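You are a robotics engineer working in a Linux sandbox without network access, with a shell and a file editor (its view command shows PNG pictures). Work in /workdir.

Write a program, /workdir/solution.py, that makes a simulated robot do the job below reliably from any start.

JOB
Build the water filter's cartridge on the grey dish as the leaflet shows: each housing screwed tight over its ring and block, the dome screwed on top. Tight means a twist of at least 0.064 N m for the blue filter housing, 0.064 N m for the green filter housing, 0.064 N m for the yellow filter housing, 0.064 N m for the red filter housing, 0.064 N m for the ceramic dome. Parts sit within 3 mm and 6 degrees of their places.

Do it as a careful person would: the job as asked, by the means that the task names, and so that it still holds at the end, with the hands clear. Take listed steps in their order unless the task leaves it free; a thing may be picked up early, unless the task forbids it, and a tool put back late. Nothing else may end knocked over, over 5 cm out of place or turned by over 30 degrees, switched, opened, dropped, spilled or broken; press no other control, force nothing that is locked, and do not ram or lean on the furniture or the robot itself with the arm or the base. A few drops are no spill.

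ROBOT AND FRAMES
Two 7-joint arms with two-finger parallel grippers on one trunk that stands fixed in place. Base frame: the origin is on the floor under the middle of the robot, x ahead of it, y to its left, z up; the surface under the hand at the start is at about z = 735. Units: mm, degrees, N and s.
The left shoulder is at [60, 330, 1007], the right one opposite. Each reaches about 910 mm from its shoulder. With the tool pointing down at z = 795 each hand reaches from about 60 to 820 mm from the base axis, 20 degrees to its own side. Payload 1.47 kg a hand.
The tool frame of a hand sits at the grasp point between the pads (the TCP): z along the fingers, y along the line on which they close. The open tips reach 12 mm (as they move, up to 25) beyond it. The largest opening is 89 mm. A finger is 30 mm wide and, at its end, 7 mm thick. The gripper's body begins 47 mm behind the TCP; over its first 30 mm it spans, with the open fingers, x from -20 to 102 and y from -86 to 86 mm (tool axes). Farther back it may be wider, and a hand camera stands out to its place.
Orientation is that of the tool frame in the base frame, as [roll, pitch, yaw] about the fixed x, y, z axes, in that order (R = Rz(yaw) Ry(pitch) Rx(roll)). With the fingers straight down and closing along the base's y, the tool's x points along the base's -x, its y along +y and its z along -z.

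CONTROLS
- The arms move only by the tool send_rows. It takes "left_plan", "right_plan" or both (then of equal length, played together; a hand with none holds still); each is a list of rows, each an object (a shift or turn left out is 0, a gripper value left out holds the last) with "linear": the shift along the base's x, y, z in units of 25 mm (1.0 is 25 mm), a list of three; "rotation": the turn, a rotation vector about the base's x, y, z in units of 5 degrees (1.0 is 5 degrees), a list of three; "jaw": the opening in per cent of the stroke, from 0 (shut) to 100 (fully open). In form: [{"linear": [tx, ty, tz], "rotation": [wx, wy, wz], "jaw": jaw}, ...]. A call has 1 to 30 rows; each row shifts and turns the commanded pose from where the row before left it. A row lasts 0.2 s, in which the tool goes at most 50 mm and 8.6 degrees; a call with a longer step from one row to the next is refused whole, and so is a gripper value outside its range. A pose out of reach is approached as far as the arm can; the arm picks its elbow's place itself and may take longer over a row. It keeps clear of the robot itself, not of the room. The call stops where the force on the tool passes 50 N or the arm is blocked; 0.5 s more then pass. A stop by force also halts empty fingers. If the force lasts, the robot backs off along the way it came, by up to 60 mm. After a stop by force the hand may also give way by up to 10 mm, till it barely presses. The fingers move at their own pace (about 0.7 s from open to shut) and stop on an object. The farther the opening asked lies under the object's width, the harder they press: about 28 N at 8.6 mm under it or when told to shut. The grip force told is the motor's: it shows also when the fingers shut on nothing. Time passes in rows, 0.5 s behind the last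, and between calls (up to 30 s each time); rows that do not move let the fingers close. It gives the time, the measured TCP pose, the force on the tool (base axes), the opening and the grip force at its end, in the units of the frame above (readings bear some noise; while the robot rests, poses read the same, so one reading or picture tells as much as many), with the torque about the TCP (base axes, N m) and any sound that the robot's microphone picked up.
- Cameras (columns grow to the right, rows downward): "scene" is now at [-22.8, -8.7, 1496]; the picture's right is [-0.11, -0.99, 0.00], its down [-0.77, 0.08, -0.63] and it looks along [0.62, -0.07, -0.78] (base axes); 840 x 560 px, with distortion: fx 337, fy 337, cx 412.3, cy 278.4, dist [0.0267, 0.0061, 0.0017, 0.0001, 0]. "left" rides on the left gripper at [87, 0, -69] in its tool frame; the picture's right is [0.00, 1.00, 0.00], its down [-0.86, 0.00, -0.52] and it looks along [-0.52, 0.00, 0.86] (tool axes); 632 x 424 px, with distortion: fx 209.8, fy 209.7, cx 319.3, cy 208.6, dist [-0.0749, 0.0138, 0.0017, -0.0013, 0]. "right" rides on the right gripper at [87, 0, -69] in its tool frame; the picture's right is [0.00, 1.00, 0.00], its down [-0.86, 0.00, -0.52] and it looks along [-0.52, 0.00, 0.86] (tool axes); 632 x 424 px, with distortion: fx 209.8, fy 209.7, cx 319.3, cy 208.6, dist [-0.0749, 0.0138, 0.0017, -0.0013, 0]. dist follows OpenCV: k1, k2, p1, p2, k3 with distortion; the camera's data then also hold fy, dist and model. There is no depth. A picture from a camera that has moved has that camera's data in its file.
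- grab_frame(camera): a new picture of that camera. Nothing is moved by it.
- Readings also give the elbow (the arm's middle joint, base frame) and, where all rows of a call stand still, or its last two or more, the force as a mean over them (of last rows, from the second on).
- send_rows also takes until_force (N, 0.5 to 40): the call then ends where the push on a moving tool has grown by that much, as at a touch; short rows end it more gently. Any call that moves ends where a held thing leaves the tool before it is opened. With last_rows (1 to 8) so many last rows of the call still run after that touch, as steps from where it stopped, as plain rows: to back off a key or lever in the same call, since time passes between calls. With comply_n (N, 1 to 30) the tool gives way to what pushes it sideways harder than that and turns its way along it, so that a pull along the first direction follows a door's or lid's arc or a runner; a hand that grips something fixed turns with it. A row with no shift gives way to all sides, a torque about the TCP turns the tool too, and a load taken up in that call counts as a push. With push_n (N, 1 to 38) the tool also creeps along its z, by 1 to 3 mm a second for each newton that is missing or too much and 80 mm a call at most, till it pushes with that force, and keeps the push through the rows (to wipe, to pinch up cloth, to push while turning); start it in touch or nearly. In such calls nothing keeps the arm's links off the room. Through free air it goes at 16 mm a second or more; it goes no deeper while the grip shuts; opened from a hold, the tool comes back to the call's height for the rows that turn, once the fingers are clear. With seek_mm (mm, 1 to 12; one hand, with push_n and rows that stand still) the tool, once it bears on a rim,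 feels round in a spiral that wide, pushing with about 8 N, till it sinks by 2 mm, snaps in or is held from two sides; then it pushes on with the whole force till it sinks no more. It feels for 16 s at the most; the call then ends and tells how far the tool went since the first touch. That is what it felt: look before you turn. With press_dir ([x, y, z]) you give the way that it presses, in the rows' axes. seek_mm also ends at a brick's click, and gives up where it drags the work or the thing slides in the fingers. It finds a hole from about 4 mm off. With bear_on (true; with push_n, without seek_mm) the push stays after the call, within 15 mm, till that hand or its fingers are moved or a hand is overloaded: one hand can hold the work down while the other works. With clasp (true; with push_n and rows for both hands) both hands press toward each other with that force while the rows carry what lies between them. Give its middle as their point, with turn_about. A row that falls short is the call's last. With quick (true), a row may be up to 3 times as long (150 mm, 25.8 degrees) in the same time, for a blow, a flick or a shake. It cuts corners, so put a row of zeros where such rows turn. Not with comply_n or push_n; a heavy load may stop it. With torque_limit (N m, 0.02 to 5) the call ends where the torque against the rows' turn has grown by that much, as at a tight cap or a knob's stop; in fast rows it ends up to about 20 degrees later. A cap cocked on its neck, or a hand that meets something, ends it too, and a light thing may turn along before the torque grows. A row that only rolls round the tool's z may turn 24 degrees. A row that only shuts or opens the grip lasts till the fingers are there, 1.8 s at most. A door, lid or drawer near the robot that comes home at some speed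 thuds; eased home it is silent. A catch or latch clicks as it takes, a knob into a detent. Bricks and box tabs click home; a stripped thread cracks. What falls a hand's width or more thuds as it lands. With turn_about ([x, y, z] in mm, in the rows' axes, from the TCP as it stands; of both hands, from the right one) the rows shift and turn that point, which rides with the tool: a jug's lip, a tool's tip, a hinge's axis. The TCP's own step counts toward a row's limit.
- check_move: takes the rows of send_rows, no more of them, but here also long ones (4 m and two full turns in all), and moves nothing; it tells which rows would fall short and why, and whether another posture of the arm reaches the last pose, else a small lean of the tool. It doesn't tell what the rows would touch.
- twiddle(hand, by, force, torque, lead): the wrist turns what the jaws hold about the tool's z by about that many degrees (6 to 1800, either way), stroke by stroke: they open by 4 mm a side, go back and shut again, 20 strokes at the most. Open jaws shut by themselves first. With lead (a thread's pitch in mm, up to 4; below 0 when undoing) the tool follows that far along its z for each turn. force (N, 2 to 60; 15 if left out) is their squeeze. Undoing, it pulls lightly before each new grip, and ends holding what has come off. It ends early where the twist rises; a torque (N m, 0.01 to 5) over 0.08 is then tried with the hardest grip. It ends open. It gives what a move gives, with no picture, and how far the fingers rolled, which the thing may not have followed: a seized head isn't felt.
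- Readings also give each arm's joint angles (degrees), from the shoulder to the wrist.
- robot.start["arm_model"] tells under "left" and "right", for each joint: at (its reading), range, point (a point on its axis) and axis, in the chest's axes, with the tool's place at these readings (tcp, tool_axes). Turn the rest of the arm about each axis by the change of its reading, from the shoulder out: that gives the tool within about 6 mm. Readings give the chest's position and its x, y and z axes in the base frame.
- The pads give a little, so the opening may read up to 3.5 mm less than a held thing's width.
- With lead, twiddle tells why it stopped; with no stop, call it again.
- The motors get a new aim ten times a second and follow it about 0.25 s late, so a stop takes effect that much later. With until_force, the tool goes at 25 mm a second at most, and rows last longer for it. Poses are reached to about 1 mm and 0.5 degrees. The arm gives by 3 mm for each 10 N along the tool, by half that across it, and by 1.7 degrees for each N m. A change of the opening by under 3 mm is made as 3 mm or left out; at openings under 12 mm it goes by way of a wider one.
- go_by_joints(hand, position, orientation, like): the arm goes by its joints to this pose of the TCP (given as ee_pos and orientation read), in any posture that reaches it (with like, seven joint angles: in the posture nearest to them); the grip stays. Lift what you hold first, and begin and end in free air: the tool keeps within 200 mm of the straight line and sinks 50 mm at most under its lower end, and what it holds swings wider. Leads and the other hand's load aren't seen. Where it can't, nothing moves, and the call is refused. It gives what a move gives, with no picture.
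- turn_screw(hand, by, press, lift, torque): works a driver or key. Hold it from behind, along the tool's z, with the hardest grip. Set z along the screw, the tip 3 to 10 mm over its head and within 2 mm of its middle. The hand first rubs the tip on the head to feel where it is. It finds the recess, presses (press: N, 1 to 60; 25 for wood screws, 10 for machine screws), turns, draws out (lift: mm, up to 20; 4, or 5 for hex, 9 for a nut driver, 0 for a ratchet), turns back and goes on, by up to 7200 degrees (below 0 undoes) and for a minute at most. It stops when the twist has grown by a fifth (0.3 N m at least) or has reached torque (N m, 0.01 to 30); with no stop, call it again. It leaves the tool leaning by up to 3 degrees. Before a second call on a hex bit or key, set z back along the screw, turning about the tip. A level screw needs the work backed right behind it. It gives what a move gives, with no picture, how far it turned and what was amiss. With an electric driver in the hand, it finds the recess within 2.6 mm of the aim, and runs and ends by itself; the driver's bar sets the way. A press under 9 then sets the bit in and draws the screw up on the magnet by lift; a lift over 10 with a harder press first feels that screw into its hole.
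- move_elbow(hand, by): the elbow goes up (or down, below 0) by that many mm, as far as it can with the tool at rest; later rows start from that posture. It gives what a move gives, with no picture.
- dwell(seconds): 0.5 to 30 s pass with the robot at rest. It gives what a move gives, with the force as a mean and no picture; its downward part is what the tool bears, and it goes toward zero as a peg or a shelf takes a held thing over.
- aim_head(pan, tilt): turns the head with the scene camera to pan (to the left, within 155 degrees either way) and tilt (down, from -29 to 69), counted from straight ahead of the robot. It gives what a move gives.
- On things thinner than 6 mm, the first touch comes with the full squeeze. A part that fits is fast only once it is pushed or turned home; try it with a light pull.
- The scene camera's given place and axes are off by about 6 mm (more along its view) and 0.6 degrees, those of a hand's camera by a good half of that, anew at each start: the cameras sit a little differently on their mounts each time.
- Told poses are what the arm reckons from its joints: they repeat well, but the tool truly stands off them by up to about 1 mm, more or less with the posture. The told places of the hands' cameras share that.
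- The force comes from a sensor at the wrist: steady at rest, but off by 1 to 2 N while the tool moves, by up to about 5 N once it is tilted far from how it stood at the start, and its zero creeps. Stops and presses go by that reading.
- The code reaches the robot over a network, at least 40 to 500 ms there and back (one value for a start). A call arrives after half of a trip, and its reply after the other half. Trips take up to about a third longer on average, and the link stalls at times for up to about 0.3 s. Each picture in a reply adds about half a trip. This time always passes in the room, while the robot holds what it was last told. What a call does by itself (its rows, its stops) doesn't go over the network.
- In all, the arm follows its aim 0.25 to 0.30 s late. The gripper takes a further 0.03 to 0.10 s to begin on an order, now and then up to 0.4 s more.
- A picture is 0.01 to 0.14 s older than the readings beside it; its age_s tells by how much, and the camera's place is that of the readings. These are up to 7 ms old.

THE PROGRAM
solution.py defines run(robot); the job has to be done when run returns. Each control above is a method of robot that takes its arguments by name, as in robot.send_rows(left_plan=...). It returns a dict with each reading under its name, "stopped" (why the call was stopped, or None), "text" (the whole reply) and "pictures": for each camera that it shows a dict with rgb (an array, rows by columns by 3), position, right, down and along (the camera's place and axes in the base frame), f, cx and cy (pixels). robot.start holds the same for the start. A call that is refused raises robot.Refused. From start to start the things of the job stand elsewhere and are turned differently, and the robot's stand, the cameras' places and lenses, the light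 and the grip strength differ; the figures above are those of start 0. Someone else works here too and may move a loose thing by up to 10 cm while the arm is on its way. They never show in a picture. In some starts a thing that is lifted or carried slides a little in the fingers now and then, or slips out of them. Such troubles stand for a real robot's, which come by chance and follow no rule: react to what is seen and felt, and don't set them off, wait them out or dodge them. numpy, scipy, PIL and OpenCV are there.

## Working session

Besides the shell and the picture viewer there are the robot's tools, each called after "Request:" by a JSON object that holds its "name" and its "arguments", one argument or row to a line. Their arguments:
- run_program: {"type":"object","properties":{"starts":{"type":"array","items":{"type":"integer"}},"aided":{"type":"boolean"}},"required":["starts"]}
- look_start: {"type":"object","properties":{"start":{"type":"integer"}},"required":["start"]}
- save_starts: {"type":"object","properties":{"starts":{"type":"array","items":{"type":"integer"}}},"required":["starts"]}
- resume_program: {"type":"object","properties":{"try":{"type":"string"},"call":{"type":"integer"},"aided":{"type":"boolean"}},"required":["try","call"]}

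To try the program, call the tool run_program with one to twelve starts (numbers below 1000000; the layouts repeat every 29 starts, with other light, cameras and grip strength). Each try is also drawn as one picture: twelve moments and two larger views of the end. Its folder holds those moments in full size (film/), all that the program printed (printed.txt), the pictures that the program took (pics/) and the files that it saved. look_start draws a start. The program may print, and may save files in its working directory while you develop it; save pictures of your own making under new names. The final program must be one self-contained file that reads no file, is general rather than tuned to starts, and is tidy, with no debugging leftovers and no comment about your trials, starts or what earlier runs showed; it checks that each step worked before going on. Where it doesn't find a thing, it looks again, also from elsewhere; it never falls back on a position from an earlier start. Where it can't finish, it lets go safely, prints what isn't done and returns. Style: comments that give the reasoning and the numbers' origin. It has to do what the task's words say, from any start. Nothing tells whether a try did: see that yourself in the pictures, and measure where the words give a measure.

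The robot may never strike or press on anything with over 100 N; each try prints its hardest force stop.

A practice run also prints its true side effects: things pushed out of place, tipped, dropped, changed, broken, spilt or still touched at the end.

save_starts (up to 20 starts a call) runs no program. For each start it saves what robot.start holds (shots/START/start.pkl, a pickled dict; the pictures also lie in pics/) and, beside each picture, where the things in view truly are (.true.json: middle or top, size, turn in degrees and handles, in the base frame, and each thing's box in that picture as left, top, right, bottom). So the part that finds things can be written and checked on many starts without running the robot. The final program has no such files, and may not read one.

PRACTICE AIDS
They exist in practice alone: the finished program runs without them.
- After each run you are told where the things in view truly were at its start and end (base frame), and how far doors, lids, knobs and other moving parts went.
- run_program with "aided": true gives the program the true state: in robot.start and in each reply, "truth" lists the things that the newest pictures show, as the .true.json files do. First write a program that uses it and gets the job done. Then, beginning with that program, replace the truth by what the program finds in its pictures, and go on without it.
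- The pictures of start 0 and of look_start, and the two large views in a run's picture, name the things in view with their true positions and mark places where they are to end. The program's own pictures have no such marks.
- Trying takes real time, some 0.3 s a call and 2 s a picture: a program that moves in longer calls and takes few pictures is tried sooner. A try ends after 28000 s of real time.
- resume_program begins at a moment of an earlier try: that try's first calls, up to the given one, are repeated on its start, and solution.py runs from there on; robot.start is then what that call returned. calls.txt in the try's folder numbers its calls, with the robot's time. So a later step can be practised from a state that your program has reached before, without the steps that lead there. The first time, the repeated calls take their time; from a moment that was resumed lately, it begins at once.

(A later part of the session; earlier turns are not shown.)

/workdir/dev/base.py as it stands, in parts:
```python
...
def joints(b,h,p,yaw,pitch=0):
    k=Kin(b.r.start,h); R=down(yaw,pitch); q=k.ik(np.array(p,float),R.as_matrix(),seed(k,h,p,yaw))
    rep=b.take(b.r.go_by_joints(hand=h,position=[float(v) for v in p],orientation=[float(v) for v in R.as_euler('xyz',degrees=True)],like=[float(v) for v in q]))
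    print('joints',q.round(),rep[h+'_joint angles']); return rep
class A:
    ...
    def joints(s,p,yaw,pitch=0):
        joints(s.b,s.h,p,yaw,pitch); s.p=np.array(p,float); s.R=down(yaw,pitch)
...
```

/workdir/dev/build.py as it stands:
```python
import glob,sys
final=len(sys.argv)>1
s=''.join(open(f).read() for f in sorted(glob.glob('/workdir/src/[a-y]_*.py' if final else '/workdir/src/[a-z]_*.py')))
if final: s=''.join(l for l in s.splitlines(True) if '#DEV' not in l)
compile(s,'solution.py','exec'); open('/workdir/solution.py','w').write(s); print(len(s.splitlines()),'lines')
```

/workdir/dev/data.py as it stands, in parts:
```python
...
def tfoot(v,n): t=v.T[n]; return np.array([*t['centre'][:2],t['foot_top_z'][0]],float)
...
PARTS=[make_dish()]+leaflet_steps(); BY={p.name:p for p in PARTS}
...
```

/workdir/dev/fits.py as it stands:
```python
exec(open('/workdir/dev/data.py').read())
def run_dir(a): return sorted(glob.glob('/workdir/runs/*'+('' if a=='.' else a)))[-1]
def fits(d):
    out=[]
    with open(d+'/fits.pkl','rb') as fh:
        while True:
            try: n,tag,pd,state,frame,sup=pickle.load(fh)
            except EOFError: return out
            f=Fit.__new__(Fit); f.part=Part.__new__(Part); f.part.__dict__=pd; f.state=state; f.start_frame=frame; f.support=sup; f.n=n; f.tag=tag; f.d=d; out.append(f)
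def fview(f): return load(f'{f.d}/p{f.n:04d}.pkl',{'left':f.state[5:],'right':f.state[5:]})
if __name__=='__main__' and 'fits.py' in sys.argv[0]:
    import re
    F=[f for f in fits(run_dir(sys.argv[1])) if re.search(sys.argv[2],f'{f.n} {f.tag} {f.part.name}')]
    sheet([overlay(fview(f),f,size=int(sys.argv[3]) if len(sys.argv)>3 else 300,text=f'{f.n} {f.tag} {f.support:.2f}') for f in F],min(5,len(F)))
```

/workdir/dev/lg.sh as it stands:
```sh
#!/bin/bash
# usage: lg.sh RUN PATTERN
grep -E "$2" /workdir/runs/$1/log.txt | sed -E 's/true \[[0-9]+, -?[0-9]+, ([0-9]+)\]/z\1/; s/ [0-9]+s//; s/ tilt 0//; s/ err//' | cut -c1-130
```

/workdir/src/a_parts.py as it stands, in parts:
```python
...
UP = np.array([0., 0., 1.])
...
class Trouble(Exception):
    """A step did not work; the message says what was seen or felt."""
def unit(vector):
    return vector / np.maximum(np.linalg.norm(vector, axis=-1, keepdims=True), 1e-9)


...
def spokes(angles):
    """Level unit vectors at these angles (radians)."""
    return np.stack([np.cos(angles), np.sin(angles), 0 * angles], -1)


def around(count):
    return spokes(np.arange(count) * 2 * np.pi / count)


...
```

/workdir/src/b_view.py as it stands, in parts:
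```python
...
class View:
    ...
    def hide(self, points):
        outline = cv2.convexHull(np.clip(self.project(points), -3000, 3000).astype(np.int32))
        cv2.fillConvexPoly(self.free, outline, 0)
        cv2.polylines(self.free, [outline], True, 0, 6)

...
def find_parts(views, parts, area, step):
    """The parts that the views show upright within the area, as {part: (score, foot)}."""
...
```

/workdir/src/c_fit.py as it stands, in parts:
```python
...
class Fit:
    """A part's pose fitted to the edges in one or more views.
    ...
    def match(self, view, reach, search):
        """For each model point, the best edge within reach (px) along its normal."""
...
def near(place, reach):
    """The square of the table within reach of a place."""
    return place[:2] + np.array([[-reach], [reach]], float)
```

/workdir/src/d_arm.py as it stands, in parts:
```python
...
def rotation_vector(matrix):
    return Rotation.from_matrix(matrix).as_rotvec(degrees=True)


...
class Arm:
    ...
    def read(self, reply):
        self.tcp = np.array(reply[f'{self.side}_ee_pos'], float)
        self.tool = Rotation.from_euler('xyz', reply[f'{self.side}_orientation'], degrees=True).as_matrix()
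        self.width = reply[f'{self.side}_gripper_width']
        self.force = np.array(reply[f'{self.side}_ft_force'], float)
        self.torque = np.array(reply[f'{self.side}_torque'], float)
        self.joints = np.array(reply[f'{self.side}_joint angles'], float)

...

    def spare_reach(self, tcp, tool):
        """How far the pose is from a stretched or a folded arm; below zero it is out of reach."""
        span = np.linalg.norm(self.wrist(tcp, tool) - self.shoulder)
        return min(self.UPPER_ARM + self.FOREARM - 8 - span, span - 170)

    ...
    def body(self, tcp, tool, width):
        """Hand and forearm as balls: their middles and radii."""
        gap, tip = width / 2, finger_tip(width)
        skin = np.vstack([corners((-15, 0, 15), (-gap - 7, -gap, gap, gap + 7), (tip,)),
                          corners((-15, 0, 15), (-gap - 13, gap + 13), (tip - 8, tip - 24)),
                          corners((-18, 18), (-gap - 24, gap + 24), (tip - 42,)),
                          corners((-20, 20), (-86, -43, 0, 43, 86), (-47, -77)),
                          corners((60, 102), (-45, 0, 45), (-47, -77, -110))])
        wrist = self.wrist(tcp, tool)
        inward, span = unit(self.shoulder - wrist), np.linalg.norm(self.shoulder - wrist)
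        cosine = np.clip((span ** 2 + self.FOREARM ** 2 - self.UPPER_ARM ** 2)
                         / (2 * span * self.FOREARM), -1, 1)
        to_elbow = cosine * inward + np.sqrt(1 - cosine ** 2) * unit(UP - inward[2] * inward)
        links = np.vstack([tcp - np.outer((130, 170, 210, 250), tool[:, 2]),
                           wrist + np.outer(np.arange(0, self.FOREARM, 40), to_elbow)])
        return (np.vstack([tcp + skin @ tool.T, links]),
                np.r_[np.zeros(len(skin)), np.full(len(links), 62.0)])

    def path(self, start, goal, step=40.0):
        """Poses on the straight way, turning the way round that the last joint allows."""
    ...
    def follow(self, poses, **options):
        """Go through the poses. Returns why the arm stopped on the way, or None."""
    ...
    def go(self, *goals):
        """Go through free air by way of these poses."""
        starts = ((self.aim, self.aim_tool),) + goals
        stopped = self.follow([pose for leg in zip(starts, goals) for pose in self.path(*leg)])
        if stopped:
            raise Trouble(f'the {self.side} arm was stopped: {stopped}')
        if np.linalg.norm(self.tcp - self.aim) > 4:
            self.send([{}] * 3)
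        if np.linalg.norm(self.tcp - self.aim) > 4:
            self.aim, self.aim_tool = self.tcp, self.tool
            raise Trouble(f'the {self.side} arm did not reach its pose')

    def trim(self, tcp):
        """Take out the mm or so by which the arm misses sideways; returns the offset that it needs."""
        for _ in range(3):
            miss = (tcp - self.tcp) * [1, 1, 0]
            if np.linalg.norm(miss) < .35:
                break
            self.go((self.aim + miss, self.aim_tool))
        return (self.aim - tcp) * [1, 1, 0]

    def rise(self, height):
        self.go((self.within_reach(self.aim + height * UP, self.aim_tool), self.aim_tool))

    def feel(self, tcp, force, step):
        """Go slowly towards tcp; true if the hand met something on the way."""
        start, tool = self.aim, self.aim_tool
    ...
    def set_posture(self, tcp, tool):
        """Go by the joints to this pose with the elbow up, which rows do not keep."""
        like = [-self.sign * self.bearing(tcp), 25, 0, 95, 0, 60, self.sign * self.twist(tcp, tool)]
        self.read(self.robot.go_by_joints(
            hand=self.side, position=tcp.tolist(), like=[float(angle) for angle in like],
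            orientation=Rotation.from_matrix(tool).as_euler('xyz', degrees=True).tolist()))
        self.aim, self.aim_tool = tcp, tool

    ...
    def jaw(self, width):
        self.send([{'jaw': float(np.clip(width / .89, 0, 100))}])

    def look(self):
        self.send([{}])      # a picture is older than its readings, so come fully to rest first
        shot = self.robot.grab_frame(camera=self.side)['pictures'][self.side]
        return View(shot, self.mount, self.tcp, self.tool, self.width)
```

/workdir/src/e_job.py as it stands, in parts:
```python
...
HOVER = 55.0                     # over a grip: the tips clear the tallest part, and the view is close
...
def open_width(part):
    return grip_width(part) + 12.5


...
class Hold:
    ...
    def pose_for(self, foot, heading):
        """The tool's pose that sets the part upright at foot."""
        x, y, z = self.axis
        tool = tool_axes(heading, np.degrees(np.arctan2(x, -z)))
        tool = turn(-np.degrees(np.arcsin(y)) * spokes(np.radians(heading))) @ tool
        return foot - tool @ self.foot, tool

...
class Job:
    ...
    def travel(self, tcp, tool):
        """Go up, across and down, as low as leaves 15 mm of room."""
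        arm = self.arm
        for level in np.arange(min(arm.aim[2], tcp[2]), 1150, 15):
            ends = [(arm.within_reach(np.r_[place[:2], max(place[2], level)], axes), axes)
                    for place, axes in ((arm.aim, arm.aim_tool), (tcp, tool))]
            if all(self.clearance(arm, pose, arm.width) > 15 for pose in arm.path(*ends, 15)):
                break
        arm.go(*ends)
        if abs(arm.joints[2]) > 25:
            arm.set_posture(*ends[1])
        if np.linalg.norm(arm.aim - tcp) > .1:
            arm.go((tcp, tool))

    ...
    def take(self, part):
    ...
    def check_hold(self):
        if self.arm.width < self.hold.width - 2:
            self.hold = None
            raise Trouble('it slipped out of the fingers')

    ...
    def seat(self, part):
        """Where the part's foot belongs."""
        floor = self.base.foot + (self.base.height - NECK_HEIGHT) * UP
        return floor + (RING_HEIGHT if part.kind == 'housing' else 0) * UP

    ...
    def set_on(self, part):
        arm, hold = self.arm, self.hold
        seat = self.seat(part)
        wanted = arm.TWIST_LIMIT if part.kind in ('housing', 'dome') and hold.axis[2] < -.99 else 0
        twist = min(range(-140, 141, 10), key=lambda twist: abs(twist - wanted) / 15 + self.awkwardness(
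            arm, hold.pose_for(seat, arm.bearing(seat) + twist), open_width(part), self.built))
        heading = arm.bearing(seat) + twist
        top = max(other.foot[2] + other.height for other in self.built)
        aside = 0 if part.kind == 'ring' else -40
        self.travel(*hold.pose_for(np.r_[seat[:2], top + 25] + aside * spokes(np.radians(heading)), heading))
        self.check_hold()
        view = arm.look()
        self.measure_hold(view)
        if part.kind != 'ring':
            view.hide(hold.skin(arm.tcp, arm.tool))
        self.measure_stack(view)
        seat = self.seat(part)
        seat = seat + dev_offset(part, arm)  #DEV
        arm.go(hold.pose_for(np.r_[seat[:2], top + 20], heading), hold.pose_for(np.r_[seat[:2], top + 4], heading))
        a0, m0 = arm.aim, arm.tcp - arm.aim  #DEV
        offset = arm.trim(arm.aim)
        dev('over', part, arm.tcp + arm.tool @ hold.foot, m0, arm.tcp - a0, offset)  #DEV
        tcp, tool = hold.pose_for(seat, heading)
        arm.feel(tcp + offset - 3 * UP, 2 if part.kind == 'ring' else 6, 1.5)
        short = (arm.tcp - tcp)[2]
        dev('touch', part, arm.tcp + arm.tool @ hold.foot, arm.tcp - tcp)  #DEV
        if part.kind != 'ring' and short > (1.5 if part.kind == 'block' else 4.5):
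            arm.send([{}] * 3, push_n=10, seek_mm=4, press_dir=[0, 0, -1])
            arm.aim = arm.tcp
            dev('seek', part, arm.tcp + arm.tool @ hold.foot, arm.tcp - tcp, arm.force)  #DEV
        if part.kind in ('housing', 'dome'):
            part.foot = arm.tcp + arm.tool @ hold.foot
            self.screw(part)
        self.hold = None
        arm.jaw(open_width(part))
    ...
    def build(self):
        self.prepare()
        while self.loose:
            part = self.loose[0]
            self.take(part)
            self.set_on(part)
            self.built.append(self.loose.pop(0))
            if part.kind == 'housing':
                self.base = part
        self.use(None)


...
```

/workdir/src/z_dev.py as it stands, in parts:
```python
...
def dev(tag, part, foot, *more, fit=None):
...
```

```bash
cd /workdir && python3 - <<'E'
f='src/d_arm.py'; s=open(f).read()
s=s.replace("self.joints = np.array(reply[f'{self.side}_joint angles'], float)","self.elbow = np.array(reply[f'{self.side}_elbow'], float)")
a=s.index("        wrist = self.wrist(tcp, tool)\n"); b=s.index("        return (np.vstack([tcp + skin")
s=s[:a]+"""        links = np.vstack([tcp - np.outer((130, 170, 210, 250), tool[:, 2]),
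                           np.linspace(self.wrist(tcp, tool), self.raised_elbow(tcp, tool), 9)])
"""+s[b:]
s=s.replace("""    def spare_reach(""",'''    def raised_elbow(self, tcp, tool):
        wrist = self.wrist(tcp, tool)
        inward, span = unit(self.shoulder - wrist), np.linalg.norm(self.shoulder - wrist)
        along = min((span ** 2 + self.FOREARM ** 2 - self.UPPER_ARM ** 2) / (2 * span), self.FOREARM)
        return (wrist + along * inward
                + np.sqrt(self.FOREARM ** 2 - along ** 2) * unit(UP - inward[2] * inward))

    def spare_reach(''')
a=s.index("        starts = ((self.aim"); b=s.index("    def trim")
s=s[:a]+"""        for _ in range(3):
            starts = ((self.aim, self.aim_tool),) + goals
            stopped = self.follow([pose for leg in zip(starts, goals) for pose in self.path(*leg)])
            if stopped:
                raise Trouble(f'the {self.side} arm was stopped: {stopped}')
            if (np.linalg.norm(self.tcp - self.aim) < 2.5
                    and np.linalg.norm(rotation_vector(self.tool @ self.aim_tool.T)) < 1):
                return
            self.aim, self.aim_tool, goals = self.tcp, self.tool, goals[-1:]
        raise Trouble(f'the {self.side} arm did not reach its pose')

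"""+s[b:]
open(f,'w').write(s)
f='src/e_job.py'; s=open(f).read()
s=s.replace("if abs(arm.joints[2]) > 25:\n","if np.linalg.norm(arm.elbow - arm.raised_elbow(*ends[1])) > 70:\n            e0 = arm.elbow - arm.raised_elbow(*ends[1])  #DEV\n").replace("            arm.set_posture(*ends[1])\n","            arm.set_posture(*ends[1])\n            dev('elbow', None, None, e0, arm.elbow - arm.raised_elbow(*ends[1]))  #DEV\n")
s=s.replace("short > (1.5 if part.kind == 'block' else 4.5)","short > 5")
s=s.replace("""            self.take(part)
            self.set_on(part)
""","""            for attempt in range(4):
                try:
                    self.take(part)
                    self.set_on(part)
                    break
                except Trouble as trouble:
                    dev('TROUBLE', part, None, trouble)
                    if attempt == 3: raise
                    self.hold = None
                    self.arm.jaw(open_width(part))
                    self.arm.rise(HOVER)
                    self.arm.look()
""")
s=s.replace("""        aside = 0 if part.kind == 'ring' else -40
        self.travel(*hold.pose_for(np.r_[seat[:2], top + 25] + aside * spokes(np.radians(heading)), heading))
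        self.check_hold()
        view = arm.look()
""","""        aside = 0 if part.kind == 'ring' else -40
        self.travel(*hold.pose_for(np.r_[seat[:2], top + 25] + aside * spokes(np.radians(heading)), heading))
        self.check_hold()
        view = arm.look()
        score, foot = find_parts([view], [self.dish], near(self.dish.foot, 130), 3).get(self.dish, (0, None))
        dev('dish', self.dish, foot, score)
        if score > .35 and np.linalg.norm(foot - self.dish.foot) > 8:
            for other in self.built:
                other.foot = np.r_[foot[:2], other.foot[2]]
            return self.set_on(part)
""")
open(f,'w').write(s)
E
python3 dev/build.py
```

```text
1084 lines
```

Request:
{"name": "run_program", "arguments": {
  "starts": [0,1,2,3,4,5],
  "aided": true
}}

```text
start 0: the program ran to its end; ended at 626 s after 391 calls; force stops 0; side effects: none; picture: runs/019_start0/film.png
truly, at the start (base frame, mm): filter dish middle [521.0, 17.0, 749.0], turned -179.0 degrees; blue sealing ring middle [729.0, -255.0, 751.0], turned -90.0 degrees; mineral stone block middle [516.0, -167.0, 747.0], turned -7.0 degrees; green sealing ring middle [729.0, -80.0, 751.0], turned -90.0 degrees; coral sand block middle [818.0, -388.0, 747.0], turned -86.0 degrees; yellow sealing ring middle [729.0, -340.0, 751.0], turned -90.0 degrees; carbon block middle [696.0, -426.0, 747.0], turned -15.0 degrees; red sealing ring middle [729.0, -165.0, 751.0], turned -90.0 degrees; resin block middle [463.0, -297.0, 747.0], turned -24.0 degrees; blue filter housing middle [681.0, 52.0, 754.0], turned 41.0 degrees; green filter housing middle [689.0, 158.0, 754.0], turned 2.0 degrees; yellow filter housing middle [661.0, 296.0, 754.0],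 turned -82.0 degrees; red filter housing middle [509.0, 223.0, 754.0], turned -100.0 degrees; ceramic dome middle [604.0, -197.0, 756.0], turned -65.0 degrees
truly, at the end (base frame, mm): filter dish middle [518.0, 13.0, 749.0], turned 178.0 degrees; blue sealing ring middle [518.0, 12.0, 753.0], turned -57.0 degrees; mineral stone block middle [517.0, 12.0, 763.0], turned 6.0 degrees; green sealing ring middle [518.0, 13.0, 785.0], turned -54.0 degrees; coral sand block middle [518.0, 12.0, 795.0], turned -51.0 degrees; yellow sealing ring middle [517.0, 13.0, 816.0], turned -56.0 degrees; carbon block middle [517.0, 13.0, 826.0], turned -39.0 degrees; red sealing ring middle [518.0, 13.0, 847.0], turned -52.0 degrees; blue filter housing middle [518.0, 13.0, 775.0], turned 118.0 degrees; green filter housing middle [518.0, 13.0, 806.0], turned 121.0 degrees; yellow filter housing middle [518.0, 13.0, 838.0], turned 24.0 degrees; red filter housing middle [518.0, 13.0, 869.0], turned 20.0 degrees; ceramic dome middle [518.0, 13.0, 897.0], turned 101.0 degrees

start 1: the program ran to its end; ended at 386 s after 192 calls; force stops 0; side effects: none; picture: runs/019_start1/film.png
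truly, at the start (base frame, mm): filter dish middle [586.0, 53.0, 749.0], turned -91.0 degrees; blue sealing ring middle [737.0, -197.0, 751.0], turned -89.0 degrees; mineral stone block middle [421.0, 126.0, 747.0], turned -88.0 degrees; green sealing ring middle [734.0, -22.0, 751.0], turned -89.0 degrees; coral sand block middle [553.0, -143.0, 747.0], turned -171.0 degrees; yellow sealing ring middle [739.0, -282.0, 751.0], turned -89.0 degrees; carbon block middle [413.0, -105.0, 747.0], turned -74.0 degrees; red sealing ring middle [735.0, -107.0, 751.0], turned -89.0 degrees; resin block middle [647.0, -221.0, 747.0], turned -109.0 degrees; blue filter housing middle [610.0, 310.0, 754.0], turned -117.0 degrees; green filter housing middle [496.0, 273.0, 754.0], turned -76.0 degrees; yellow filter housing middle [551.0, 185.0, 754.0], turned 86.0 degrees; red filter housing middle [519.0, 360.0, 754.0], turned 133.0 degrees; ceramic dome middle [617.0, 184.0, 756.0], turned 94.0 degrees
truly, at the end (base frame, mm): filter dish middle [538.0, 79.0, 749.0], turned -91.0 degrees; blue sealing ring middle [538.0, 79.0, 753.0], turned -55.0 degrees; mineral stone block middle [538.0, 79.0, 763.0], turned -86.0 degrees; green sealing ring middle [539.0, 74.0, 792.0], turned -62.0 degrees; coral sand block middle [553.0, -143.0, 747.0], turned -171.0 degrees; yellow sealing ring middle [739.0, -282.0, 751.0], turned -89.0 degrees; carbon block middle [413.0, -105.0, 747.0], turned -74.0 degrees; red sealing ring middle [735.0, -107.0, 751.0], turned -89.0 degrees; resin block middle [647.0, -221.0, 747.0], turned -109.0 degrees; blue filter housing middle [538.0, 79.0, 775.0], turned -6.0 degrees; green filter housing middle [496.0, 273.0, 754.0], turned -76.0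 degrees; yellow filter housing middle [551.0, 185.0, 754.0], turned 86.0 degrees; red filter housing middle [519.0, 360.0, 754.0], turned 133.0 degrees; ceramic dome middle [617.0, 184.0, 756.0], turned 94.0 degrees; leaflet middle [892.0, -3.0, 868.0], turned -91.0 degrees; wooden drainer middle [736.0, -152.0, 742.0], turned -89.0 degrees
EXC

start 2: the program ran to its end; ended at 718 s after 378 calls; force stops 0; side effects: none; picture: runs/019_start2/film.png
truly, at the start (base frame, mm): filter dish middle [583.0, 1.0, 749.0], turned -99.0 degrees; blue sealing ring middle [740.0, -216.0, 751.0], turned -91.0 degrees; mineral stone block middle [601.0, -312.0, 747.0], turned -172.0 degrees; green sealing ring middle [743.0, -41.0, 751.0], turned -91.0 degrees; coral sand block middle [475.0, -380.0, 747.0], turned -164.0 degrees; yellow sealing ring middle [738.0, -300.0, 751.0], turned -91.0 degrees; carbon block middle [393.0, -249.0, 747.0], turned 135.0 degrees; red sealing ring middle [742.0, -126.0, 751.0], turned -91.0 degrees; resin block middle [511.0, -155.0, 747.0], turned -49.0 degrees; blue filter housing middle [417.0, 38.0, 754.0], turned 87.0 degrees; green filter housing middle [446.0, 303.0, 754.0], turned -91.0 degrees; yellow filter housing middle [598.0, 271.0, 754.0], turned -146.0 degrees; red filter housing middle [708.0, 114.0, 754.0], turned -9.0 degrees; ceramic dome middle [611.0, -159.0, 756.0], turned 165.0 degrees; wooden drainer middle [741.0, -171.0, 742.0], turned -91.0 degrees; leaflet middle [895.0, 92.0, 868.0], turned -90.0 degrees
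truly, at the end (base frame, mm): filter dish middle [582.0, 1.0, 749.0], turned -102.0 degrees; blue sealing ring middle [582.0, 1.0, 753.0], turned -61.0 degrees; mineral stone block middle [581.0, 1.0, 763.0], turned -143.0 degrees; green sealing ring middle [581.0, 2.0, 785.0], turned -66.0 degrees; coral sand block middle [581.0, 1.0, 795.0], turned -124.0 degrees; yellow sealing ring middle [581.0, 2.0, 816.0], turned -70.0 degrees; carbon block middle [581.0, 2.0, 826.0], turned 154.0 degrees; red sealing ring middle [581.0, 1.0, 847.0], turned -61.0 degrees; resin block middle [582.0, 2.0, 857.0], turned -37.0 degrees; blue filter housing middle [582.0, 1.0, 775.0], turned -128.0 degrees; green filter housing middle [582.0, 1.0, 806.0], turned 14.0 degrees; yellow filter housing middle [582.0, 1.0, 838.0], turned -31.0 degrees; red filter housing middle [582.0, 1.0, 869.0], turned 157.0 degrees; ceramic dome middle [582.0, 1.0, 897.0], turned -42.0 degrees

start 3: the program ran to its end; ended at 623 s after 386 calls; force stops 0; side effects: none; picture: runs/019_start3/film.png
truly, at the start (base frame, mm): filter dish middle [601.0, -34.0, 749.0], turned -94.0 degrees; blue sealing ring middle [729.0, -255.0, 751.0], turned -90.0 degrees; mineral stone block middle [621.0, -341.0, 747.0], turned 94.0 degrees; green sealing ring middle [729.0, -80.0, 751.0], turned -90.0 degrees; coral sand block middle [483.0, -267.0, 747.0], turned -35.0 degrees; yellow sealing ring middle [729.0, -340.0, 751.0], turned -90.0 degrees; carbon block middle [462.0, -150.0, 747.0], turned 63.0 degrees; red sealing ring middle [729.0, -165.0, 751.0], turned -90.0 degrees; resin block middle [405.0, -262.0, 747.0], turned 93.0 degrees; blue filter housing middle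 [425.0, -20.0, 754.0], turned -115.0 degrees; green filter housing middle [377.0, 267.0, 754.0], turned 151.0 degrees; yellow filter housing middle [542.0, 384.0, 754.0], turned 53.0 degrees; red filter housing middle [524.0, 197.0, 754.0], turned 8.0 degrees; ceramic dome middle [603.0, -188.0, 756.0], turned -111.0 degrees; wooden drainer middle [729.0, -210.0, 742.0], turned -90.0 degrees
truly, at the end (base frame, mm): filter dish middle [601.0, -32.0, 749.0], turned -96.0 degrees; blue sealing ring middle [601.0, -32.0, 753.0], turned -64.0 degrees; mineral stone block middle [601.0, -31.0, 763.0], turned 125.0 degrees; green sealing ring middle [601.0, -32.0, 785.0], turned -70.0 degrees; yellow sealing ring middle [600.0, -32.0, 816.0], turned -66.0 degrees; red sealing ring middle [601.0, -32.0, 847.0], turned -62.0 degrees; blue filter housing middle [601.0, -32.0, 775.0], turned 11.0 degrees; green filter housing middle [601.0, -32.0, 806.0], turned -87.0 degrees; yellow filter housing middle [601.0, -32.0, 838.0], turned 148.0 degrees; red filter housing middle [601.0, -32.0, 869.0], turned 134.0 degrees; ceramic dome middle [601.0, -32.0, 897.0], turned 48.0 degrees

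start 4: the program ran to its end; ended at 844 s after 472 calls; force stops 0; side effects: none; picture: runs/019_start4/film.png
truly, at the start (base frame, mm): filter dish middle [544.0, -34.0, 749.0], turned -102.0 degrees; blue sealing ring middle [718.0, -302.0, 751.0], turned -89.0 degrees; mineral stone block middle [544.0, -255.0, 747.0], turned 64.0 degrees; green sealing ring middle [714.0, -127.0, 751.0], turned -89.0 degrees; coral sand block middle [886.0, -314.0, 747.0], turned 94.0 degrees; yellow sealing ring middle [720.0, -386.0, 751.0], turned -89.0 degrees; carbon block middle [735.0, 80.0, 747.0], turned 163.0 degrees; red sealing ring middle [716.0, -212.0, 751.0], turned -89.0 degrees; resin block middle [436.0, -155.0, 747.0], turned -6.0 degrees; blue filter housing middle [678.0, 172.0, 754.0], turned -145.0 degrees; green filter housing middle [539.0, 162.0, 754.0], turned -100.0 degrees; yellow filter housing middle [509.0, 350.0, 754.0], turned -128.0 degrees; red filter housing middle [820.0, 253.0, 754.0], turned 116.0 degrees; ceramic dome middle [559.0, -377.0, 756.0], turned 144.0 degrees; wooden drainer middle [717.0, -257.0, 742.0], turned -89.0 degrees
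truly, at the end (base frame, mm): filter dish middle [543.0, -39.0, 749.0], turned -105.0 degrees; blue sealing ring middle [542.0, -39.0, 753.0], turned -67.0 degrees; mineral stone block middle [542.0, -39.0, 763.0], turned 83.0 degrees; green sealing ring middle [542.0, -38.0, 785.0], turned -66.0 degrees; coral sand block middle [543.0, -39.0, 795.0], turned 93.0 degrees; yellow sealing ring middle [542.0, -39.0, 816.0], turned -61.0 degrees; carbon block middle [542.0, -39.0, 826.0], turned 134.0 degrees; red sealing ring middle [543.0, -39.0, 847.0], turned -63.0 degrees; blue filter housing middle [543.0, -39.0, 775.0], turned -35.0 degrees; green filter housing middle [543.0, -39.0, 806.0], turned 21.0 degrees; yellow filter housing middle [543.0, -39.0, 838.0], turned 43.0 degrees; red filter housing middle [543.0, -39.0, 869.0], turned 135.0 degrees; ceramic dome middle [543.0, -39.0, 897.0], turned -37.0 degrees

start 5: the program ran to its end; ended at 661 s after 395 calls; force stops 0; side effects: none; picture: runs/019_start5/film.png
truly, at the start (base frame, mm): filter dish middle [415.0, 168.0, 749.0], turned -32.0 degrees; blue sealing ring middle [702.0, -191.0, 751.0], turned -88.0 degrees; mineral stone block middle [565.0, -256.0, 747.0], turned -59.0 degrees; green sealing ring middle [696.0, -16.0, 751.0], turned -88.0 degrees; coral sand block middle [512.0, 1.0, 747.0], turned -152.0 degrees; yellow sealing ring middle [704.0, -276.0, 751.0], turned -88.0 degrees; carbon block middle [766.0, -405.0, 747.0], turned -46.0 degrees; red sealing ring middle [699.0, -101.0, 751.0], turned -88.0 degrees; resin block middle [377.0, -183.0, 747.0], turned -36.0 degrees; blue filter housing middle [430.0, 356.0, 754.0], turned -80.0 degrees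; green filter housing middle [648.0, 208.0, 754.0], turned -167.0 degrees; yellow filter housing middle [809.0, 298.0, 754.0], turned 172.0 degrees; red filter housing middle [694.0, 320.0, 754.0], turned 108.0 degrees; ceramic dome middle [557.0, 143.0, 756.0], turned -87.0 degrees; wooden drainer middle [700.0, -146.0, 742.0], turned -88.0 degrees
truly, at the end (base frame, mm): filter dish middle [403.0, 181.0, 749.0], turned -73.0 degrees; blue sealing ring middle [403.0, 180.0, 753.0], turned -79.0 degrees; mineral stone block middle [403.0, 180.0, 763.0], turned -56.0 degrees; green sealing ring middle [403.0, 180.0, 785.0], turned -83.0 degrees; coral sand block middle [403.0, 180.0, 795.0], turned -180.0 degrees; yellow sealing ring middle [404.0, 181.0, 816.0], turned -84.0 degrees; carbon block middle [403.0, 180.0, 826.0], turned -21.0 degrees; red sealing ring middle [403.0, 180.0, 847.0], turned -76.0 degrees; resin block middle [403.0, 180.0, 857.0], turned -40.0 degrees; blue filter housing middle [403.0, 181.0, 775.0], turned -6.0 degrees; green filter housing middle [403.0, 181.0, 806.0], turned -81.0 degrees; yellow filter housing middle [403.0, 181.0, 838.0], turned 118.0 degrees; red filter housing middle [403.0, 181.0, 869.0], turned -177.0 degrees; ceramic dome middle [403.0, 181.0, 897.0], turned 23.0 degrees
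```

```bash
cd /workdir; for s in 0 1 2 3 4 5; do echo == $s; dev/lg.sh 019_start$s 'seek|TROUBLE|Error|REFUSED'; done; cat runs/019*/log.txt | grep -c elbow
```

```text
== 0
86 seek mineral block z751 [-0.6 1.3 -0.3] [-3.1 -5.9 -0.3] [-0.10 -0.10 0.40]
313 seek resin block z845 [-0.2 0.8 -0.6] [-0.27 -0.44 0.41] [-0.8 -0.7 1.5]
== 1
138 TROUBLE green ring z779 tilt 18 it slipped out of the fingers
157 TROUBLE green ring z779 tilt 18 it is not in sight
174 TROUBLE green ring z779 tilt 18 it is not in sight
192 TROUBLE green ring z779 tilt 18 it is not in sight
== 2
== 3
== 4
235 seek carbon block z812 tilt 27 [2.7 -1.2 5.8] [2.9 -6.0 4.8] [0.7 -0.1 1.3]
255 seek yellow housing z818 tilt 8 [0.8 1.1 4.2] [-1.8 -2.8 4.2] [0.2 0.0 1.2]
== 5
253 seek yellow housing z822 [1.3 -0.8 1.1] [-5.6 2.1 5.1] [0.5 2.7 0.9]
308 seek resin block z847 tilt 1 [-0.12 0.10 0.10] [-0.4 -1.5 3.1] [-0.2 -0.6 1.4]
331 seek red housing z853 [1.2 0.4 1.5] [-0.7 -0.2 5.5] [3.5 2.0 -1.5]
368 seek ceramic dome z880 tilt 1 [0.43 -0.16 0.30] [-3.5 -0.9 5.3] [2.7 2.6 -1.4]
56
```

```bash
cd /workdir && cat > dev/tr.sh <<'E'
#!/bin/bash
awk -v a=$2 -v b=$3 '$1+0>=a && $1+0<=b' /workdir/runs/$1/trace.txt | grep -v grab | sed -E 's/ j3 [-0-9.]+//; s/\((left|right) hand\)//; s/; the commanded[^|]*//; s/\.0([],])/\1/g; s/, / /g; s/the force on the tool changed by as much as was asked/touch/; s/ send//' | cut -c1-${4:-230}
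E
chmod +x dev/tr.sh; dev/tr.sh 019_start1 134 138; echo; dev/tr.sh 019_start4 227 237 | grep carbon; dev/lg.sh 019_start4 '^23[0-9] '; echo; dev/lg.sh 019_start5 'touch|tight|elbow' | tail -22
```

```text
134 3 r 267.3 [731.1 3.6 777.6] [-179.9 -32.6 0.1] F [-0.3 0.2 0.2] T 0.0 w 16.1 0.1 
135 1 r 268.6 [731.2 3.7 778.1] [-179.9 -32.7 -0.4] F [0.1 -0.1 0.8] T 0.03 w 3.1 22.9  | green sealing  [730 -22 752] tilt 0 inhand [-15.0 25.7 21.4]
136 2 r 269.8 [730.6 3.3 832.1] [-179.9 -32.6 -0.4] F [-0.3 0.1 0] T 0.0 w 3.1 23.1  | green sealing  [730 -22 806] tilt 0 inhand [-14.4 25.3 21.7]
137 7 r 273.0 [519.3 96.5 848.2] [179.9 -32.5 40.4] F [-0.4 0 0.2] T 0.0 w 3.1 22.9  | green sealing  [535 77 822] tilt 0 inhand [-14.7 25.0 21.8]
138 go_b 0 r 276.5 [518.7 96.1 844.2] [-180 -32.8 40.6] F [-0.4 0.3 0.5] T -0.02 w 0.0 21.4 stopped : the held thing left the tool| green sealing  [539 74 792] tilt 18 inhand [-27.4 30.0 44.4]

227 7 l 439.0 [513 -8.3 892.9] [-179.6 -24.5 -36.8] F [0.5 -0.2 0.6] T -0.02 w 35.3 20.1  | carbon block [513 -9 863] tilt 0 inhand [-12.0 0.8 27.4]
230 2 l 441.9 [544.9 -32.4 871.6] [-179.6 -24.5 -36.9] F [0.6 -0.2 0.2] T -0.02 w 35.3 20.2  | carbon block [545 -33 841] tilt 0 inhand [-12.3 0.6 28]
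231 1 l 442.9 [543.6 -30.2 871.6] [-179.6 -24.5 -36.9] F [0.4 0.1 -0.2] T -0.03 w 35.3 20.9  | carbon block [544 -31 841] tilt 0 inhand [-12.0 0.6 28.2]
234 13 l 447.1 [544.2 -31 867.8] [-179.6 -24.4 -36.9] F [0.1 0 0.9] T -0.01 w 35.3 20.3 stopped in row 7 : touch| carbon block [544 -32 838] tilt 1 inhand [-11.9 1.1 27.3]
235 3 l 456.4 [547.1 -36.6 860.5] [-179 -25.3 -37.8] F [0.7 -0.1 1.3] T -0.03 w 35.3 20.2 stopped in row 3 : it sank and bears again or is held from two sides| yellow sealing [546 -32 824] tilt 13 inhand [-18.9 -2.4 31.5] | carbon
233 over carbon block z829 [0.2 -0.9 -0.2] [0.7 -1.8 -0.1] [-0.5 -0.7 -0.2] [-0.6 1.0 0.0]
234 touch carbon block z825 tilt 1 [0.4 -1.4 0.1] [0.0 -0.4 12.1]
235 seek carbon block z812 tilt 27 [2.7 -1.2 5.8] [2.9 -6.0 4.8] [0.7 -0.1 1.3]

73 elbow   [-14.5 111.3 -26.3] [-0.36 0.07 -0.58]
84 touch mineral block z751 [0.5 -1.1 0.3] [0.23 0.14 0.30]
105 touch blue housing z759 [0.34 -0.53 0.50] [-1.1 0.8 3.5]
118 tight blue housing z756 359.23 9 [-0.03 0.10 0.24] [0.7 -2.5 -0.1] -31.00
124 elbow   [-76.0 181.3 -60.6] [-2.1 1.1 -0.8]
139 touch green ring z793 tilt 2 [0.8 -1.0 1.2] [-0.2 0.4 12.1]
158 touch coral block z782 [1.1 0.1 0.9] [0.3 0.2 0.9]
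178 touch green housing z791 [0.7 -0.4 0.1] [-0.3 -0.3 4.1]
192 tight green housing z788 361.14 10 [-0.04 0.03 0.46] [0.60 0.40 -0.20] -32.00
213 touch yellow ring z823 tilt 4 [1.0 -1.4 1.8] [-0.4 0.5 11.7]
232 touch carbon block z813 [0.8 -0.5 0.1] [0.34 0.19 0.11]
252 touch yellow housing z822 [0.9 -1.0 1.3] [-1.4 1.3 5.3]
266 tight yellow housing z819 360.81 9 [0.04 0.02 0.29] [-0.40 -0.40 0.00] -32.00
289 touch red ring z857 [0.43 -0.00 -0.34] [-0.1 -0.2 12.7]
303 elbow   [76.8 -45.6 -20.2] [2.1 -1.4 -0.1]
307 touch resin block z855 [0.7 -0.2 0.4] [0.3 -0.1 11.4]
314 elbow   [-54.8 -107.0 -21.7] [-1.7 -1.0 -0.6]
330 touch red housing z853 [0.4 0.4 1.3] [-0.1 0.0 5.3]
346 tight red housing z850 374.86 11 [0.07 0.19 0.44] [-2.3 0.1 0.3] -48.00
367 touch ceramic dome z883 tilt 4 [2.6 -0.3 2.7] [-0.0 0.1 10.7]
389 tight ceramic dome z876 382.93 17 [-0.10 0.04 0.21] [-2.0 3.0 1.2] -73.00
395 elbow   [-41.1 68.3 -9.6] [-1.0 1.4 -0.7]
```

```bash
cd /workdir && cat > dev/st.py <<'E'
import glob,re,sys,numpy as np
np.set_printoptions(precision=2,suppress=True,floatmode='fixed',sign=' ',linewidth=200)
E={}
for f in sorted(sum((glob.glob(f'/workdir/runs/{a}*/log.txt') for a in sys.argv[1:]),[])):
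    last={}
    for l in open(f):
        m=re.match(r'(\d+) \d+s (\w+) (\w+) (\w+) true \[.*?\] tilt (\d+) err \[(.*?)\] ?([-\d.]*)',l)
        if not m: continue
        n,tag,a,kind,tilt,e,sup=m.groups(); last[tag]=(np.array(e.split(),float),a if kind=='block' else kind,float(sup or 0))
        if tag=='over':
            s=last['stack']; E.setdefault(last['held'][1],[]).append(np.r_[(last['expect'][0]-s[0])[:2],(last['held'][0]-s[0])[:2],s[0][:2],last['held'][2],s[2]])
            if np.abs(E[last['held'][1]][-1][:4]).max()>2.2: print(f[14:26],n,a,kind,E[last['held'][1]][-1])
for k,e in E.items(): print(f'{k:8s}',len(e),np.mean(e,0),np.std(e,0)[:6],np.min(e,0)[6:])
E
python3 dev/st.py 019; grep -h -E 'done .* ring' runs/019*/log.txt | grep -v 'tilt 0' | cut -c1-100; dev/lg.sh 019_start4 'yellow ring' | tail -5; dev/tr.sh 019_start5 369 389 | sed -E 's/\[[^]]*\] \[[^ ]* [^ ]* /[/; s/ w .*//' | tr '\n' ';'; echo; grep -h 'tight ceramic' runs/019*/log.txt | awk '{print $12,$13,$16}'; grep -h 'dish filter' runs/019_start[45]/log.txt | awk '{printf "%s ",$NF}'
```

```text
019_start0/l 218 yellow ring [-1.20  0.10 -2.30  0.10  2.00  0.90  0.72  0.44]
019_start1/l 69 blue ring [ 4.10  1.80  0.30  0.30 -1.10 -0.10  0.69  0.75]
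019_start2/l 62 blue ring [ 0.50  2.30  0.20  1.07  0.00 -0.80  0.76  0.77]
019_start2/l 210 yellow ring [ 2.90  0.60 -0.70 -0.80  0.70 -0.10  0.69  0.68]
019_start3/l 65 blue ring [-0.70  2.40 -0.37  1.39 -0.10 -1.50  0.71  0.74]
019_start3/l 142 green ring [ 3.40 -3.10  0.40 -2.60 -0.70  1.40  0.71  0.44]
019_start4/l 64 blue ring [ 2.60  0.20 -0.70  0.30  0.70  0.80  0.71  0.72]
019_start4/l 136 green ring [ 2.90 -0.50 -0.23 -0.86 -0.10  1.00  0.64  0.67]
019_start4/l 212 yellow ring [-1.50  2.60 -1.20  1.70  1.70 -1.70  0.68  0.54]
019_start4/l 233 carbon block [ 1.85  2.35  2.32  2.14 -2.10 -2.50  0.65  0.53]
019_start4/l 253 yellow housing [ 3.90 -1.10  3.00 -0.80 -3.00  1.70  0.52  0.53]
019_start5/l 138 green ring [ 3.65 -0.73  1.05 -0.53 -0.05 -0.17  0.72  0.54]
019_start5/l 212 yellow ring [ 2.80 -0.50  0.70  0.40 -0.40 -1.10  0.69  0.50]
019_start5/l 288 red ring [-1.60  4.10 -1.80  3.80  2.10 -3.30  0.71  0.48]
ring     21 [ 0.99  0.47 -0.43  0.22  0.44 -0.19  0.70  0.63] [ 1.83  1.51  0.81  1.28  0.81  1.09] [ 0.63  0.44]
mineral  6 [ 0.43 -0.07  0.24 -0.18 -0.38  0.16  0.47  0.72] [ 0.64  0.85  0.60  0.65  0.58  0.92] [ 0.40  0.69]
housing  21 [ 0.10 -0.22 -0.05 -0.31  0.20 -0.00  0.52  0.60] [ 1.30  0.53  1.19  0.54  1.27  0.80] [ 0.43  0.48]
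coral    5 [ 0.22  0.40  0.53 -0.21  0.17 -0.32  0.55  0.68] [ 0.98  0.66  0.62  0.71  0.46  0.77] [ 0.45  0.62]
carbon   5 [ 0.26  0.38  0.48  0.34 -0.32 -0.64  0.58  0.60] [ 1.08  1.20  0.99  0.98  0.93  1.09] [ 0.52  0.53]
resin    5 [-0.13  0.34 -0.64  0.20  0.62 -0.24  0.52  0.54] [ 0.80  0.68  0.41  0.74  0.55  0.77] [ 0.47  0.52]
dome     5 [ 0.95 -0.51  0.43 -0.41 -0.22  0.20  0.55  0.64] [ 0.43  0.48  0.33  0.59  0.17  0.41] [ 0.52  0.59]
225 365s done yellow ring true [602, -34, 811] tilt 17 err [0.3 -0.6 4.2] 0.60 [0.2 0.0 2.2] [-1.5 -
217 418s done yellow ring true [545, -32, 810] tilt 17 err [0.7 -0.1 9.2] 0.70 [0.3 -0.3 6.2] [-2.4 
293 488s done red ring true [407, 173, 843] tilt 20 err [0.8 2.6 2.6] 0.61 [1.2 -1.5 1.6] [2.6 1.7]
211 expect yellow ring z849 tilt 2 [0.2 0.9 0.8]
211 held yellow ring z849 tilt 2 [0.5 0.0 1.0] 0.68 [3.6 -2.0]
212 over yellow ring z828 tilt 2 [0.2 -0.4 0.8] [0.28 0.05 -0.28] [0.28 0.05 -0.28] [0.00 0.00 0.00]
213 touch yellow ring z825 tilt 2 [1.2 0.0 0.8] [0.4 0.3 12.7]
217 done yellow ring z810 tilt 17 [0.7 -0.1 9.2] 0.70 [0.3 -0.3 6.2] [-2.4 -0.8]
369 30 l 624.8 [-120] F [-5 -1.2 3.4] T 0.04;370 7 l 626.9 [-174.6] F [-4.6 3.1 4.1] T 0.03;371 1 l 628.8 [-174.6] F [0.3 0.2 0.3] T 0.01;372 18 l 633.0 [-34.5] F [0.2 -0.3 0] T 0.01;373 1 l 634.5 [-34.3] F [2.4 3.3 0.2] T -0.03;374 30 l 639.2 [-90.7] F [-0.8 -0.3 0.4] T 0.0;375 1 l 640.0 [-93.2] F [-0.4 -0.6 0.6] T 0.03;376 1 l 640.9 [-95.6] F [-0.5 0.2 0] T 0.03;377 1 l 641.6 [-98.3] F [-2.4 -0.8 1.2] T 0.06;378 1 l 642.5 [-100.8] F [-2.6 -2.6 0.7] T 0.06;379 1 l 643.4 [-103.2] F [-2.8 -2.5 0.6] T 0.07;380 1 l 644.2 [-105.7] F [-3 -2.2 0.8] T 0.09;381 1 l 645.0 [-108.2] F [-3.1 -1.8 0.3] T 0.1;382 1 l 645.8 [-110.6] F [-3.2 -2.1 0.9] T 0.11;383 1 l 646.6 [-113] F [-3.6 -2.2 0.9]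 T 0.11;384 1 l 647.4 [-115.6] F [-3.5 -2.1 1.1] T 0.13;385 1 l 648.2 [-117.9] F [-4.7 0.7 2] T 0.11;386 1 l 649.0 [-120.3] F [-4.7 1.7 2.2] T 0.16;387 1 l 649.8 [-123.2] F [-2.8 1.8 1.5] T 0.16;388 1 l 650.6 [-125.4] F [-3.5 2.1 1.8] T 0.15;389 1 l 651.4 [-127.5] F [-2 3 1.2] T 0.21;
361.39 10 0.27]
361.39 9 0.28]
360.91 10 0.29]
361.92 10 0.49]
382.93 17 0.21]
0.71 0.66 0.69 0.64 0.59 0.67 0.57 0.57 0.59 0.54 0.61 0.35 0.58 0.76 0.66 0.73 0.64 0.69 0.72 0.58 0.67 0.71 0.59 0.54 0.60 0.59 0.57 
```

```bash
cd /workdir && cat > dev/s8.py <<'E'
exec(open('dev/fits.py').read())
E={}; ims=[]
for d in sorted(glob.glob('runs/019*')):
    F=fits(d)
    for i,f in enumerate(F):
        if f.tag!='stack': continue
        h=F[i-1]; v=fview(f); k=[p.name for p in PARTS].index(h.part.name); lv=(k-1)//3
        if h.part.kind!='ring': v.hide(h.state[:3]+np.vstack([r*around(12)+z*UP for r,z in h.part.hull]))
        c=tfoot(v,'filter dish'); y=Rotation.from_euler('xyz',v.l[v.h+'_orientation'],degrees=True).as_matrix()[:,1]; A=np.array([np.cross(UP,y),y])
        zs=[0]+[16+31.35*((j-1)//3)+(5.35 if PARTS[j].kind=='housing' else 0) for j in range(1,k)]
        tubes=[(a,b,z0+z,z1+z) for p,z in zip(PARTS,zs) for a,b,z0,z1 in p.tubes]
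        s=np.r_[f.state[:2],735]
        a=Fit([v],replace(PARTS[0],tubes=tubes),s,[5,5],search=8)
        az=Fit([v],replace(PARTS[0],tubes=tubes),s,[5,5,2],search=8)
        b=Fit([v],replace(PARTS[0],tubes=tubes,circles=[(r,zz+z) for p,z in zip(PARTS,zs) if p.kind in('dish','housing') for r,zz in p.circles],walls=[[(r,zz+z) for r,zz in w] for p,z in zip(PARTS,zs) if p.kind=='housing' for w in p.walls]),a.foot,[1,1],search=0)
        he=h.state[:3]-tfoot(v,h.part.name)
        E.setdefault((lv>0,h.part.kind),[]).append(np.r_[A@(a.foot-c),A@(a.foot-c-he),A@(b.foot-a.foot),A@(f.state[:3]-a.foot),az.foot[2]-735,a.support])
for k,e in sorted(E.items()): print(f'{k[0]:d} {k[1]:8s}{len(e):3d}',np.mean(e,0),np.std(e,0)[:-1],np.min(e,0)[-1:])
E
python3 dev/s8.py; python3 dev/fits.py 019_start5 'stack' 300
```

```text
0 block     6 [-0.40  0.09 -0.27  0.12  0.00  0.00  0.02  0.06 -0.03  0.75] [ 0.61  0.89  0.60  0.66  0.00  0.00  0.03  0.04  0.21] [ 0.70]
0 housing   6 [-0.15  0.09 -0.40  0.28  0.00  0.00 -0.07 -0.04 -0.00  0.66] [ 0.45  0.93  0.41  0.51  0.00  0.00  0.05  0.03  0.14] [ 0.60]
0 ring      6 [ 0.08 -0.17  0.03 -0.49  0.00 -0.00  0.00 -0.00  0.21  0.74] [ 0.63  0.80  0.39  0.54  0.01  0.01  0.01  0.00  0.22] [ 0.71]
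1 block    15 [ 0.10 -0.30 -0.20 -0.02  0.02  0.11  0.06 -0.05  0.09  0.77] [ 0.41  0.63  0.50  0.64  0.12  0.17  0.67  0.88  0.14] [ 0.71]
1 dome      5 [ 0.22  0.50 -0.01  0.71  0.02 -0.28 -0.42 -0.25 -0.02  0.72] [ 0.23  0.62  0.43  0.88  0.10  0.19  0.19  0.57  0.35] [ 0.69]
1 housing  15 [-0.34  0.15 -0.45  0.50 -0.12 -0.03  0.72 -0.16 -0.17  0.77] [ 0.49  0.54  0.52  0.61  0.13  0.12  1.38  0.58  0.22] [ 0.68]
1 ring     15 [ 0.47 -0.39  0.48 -0.31 -0.01 -0.01  0.11  0.27  0.20  0.72] [ 0.32  0.67  0.34  0.71  0.24  0.07  0.86  1.22  0.25] [ 0.69]
```

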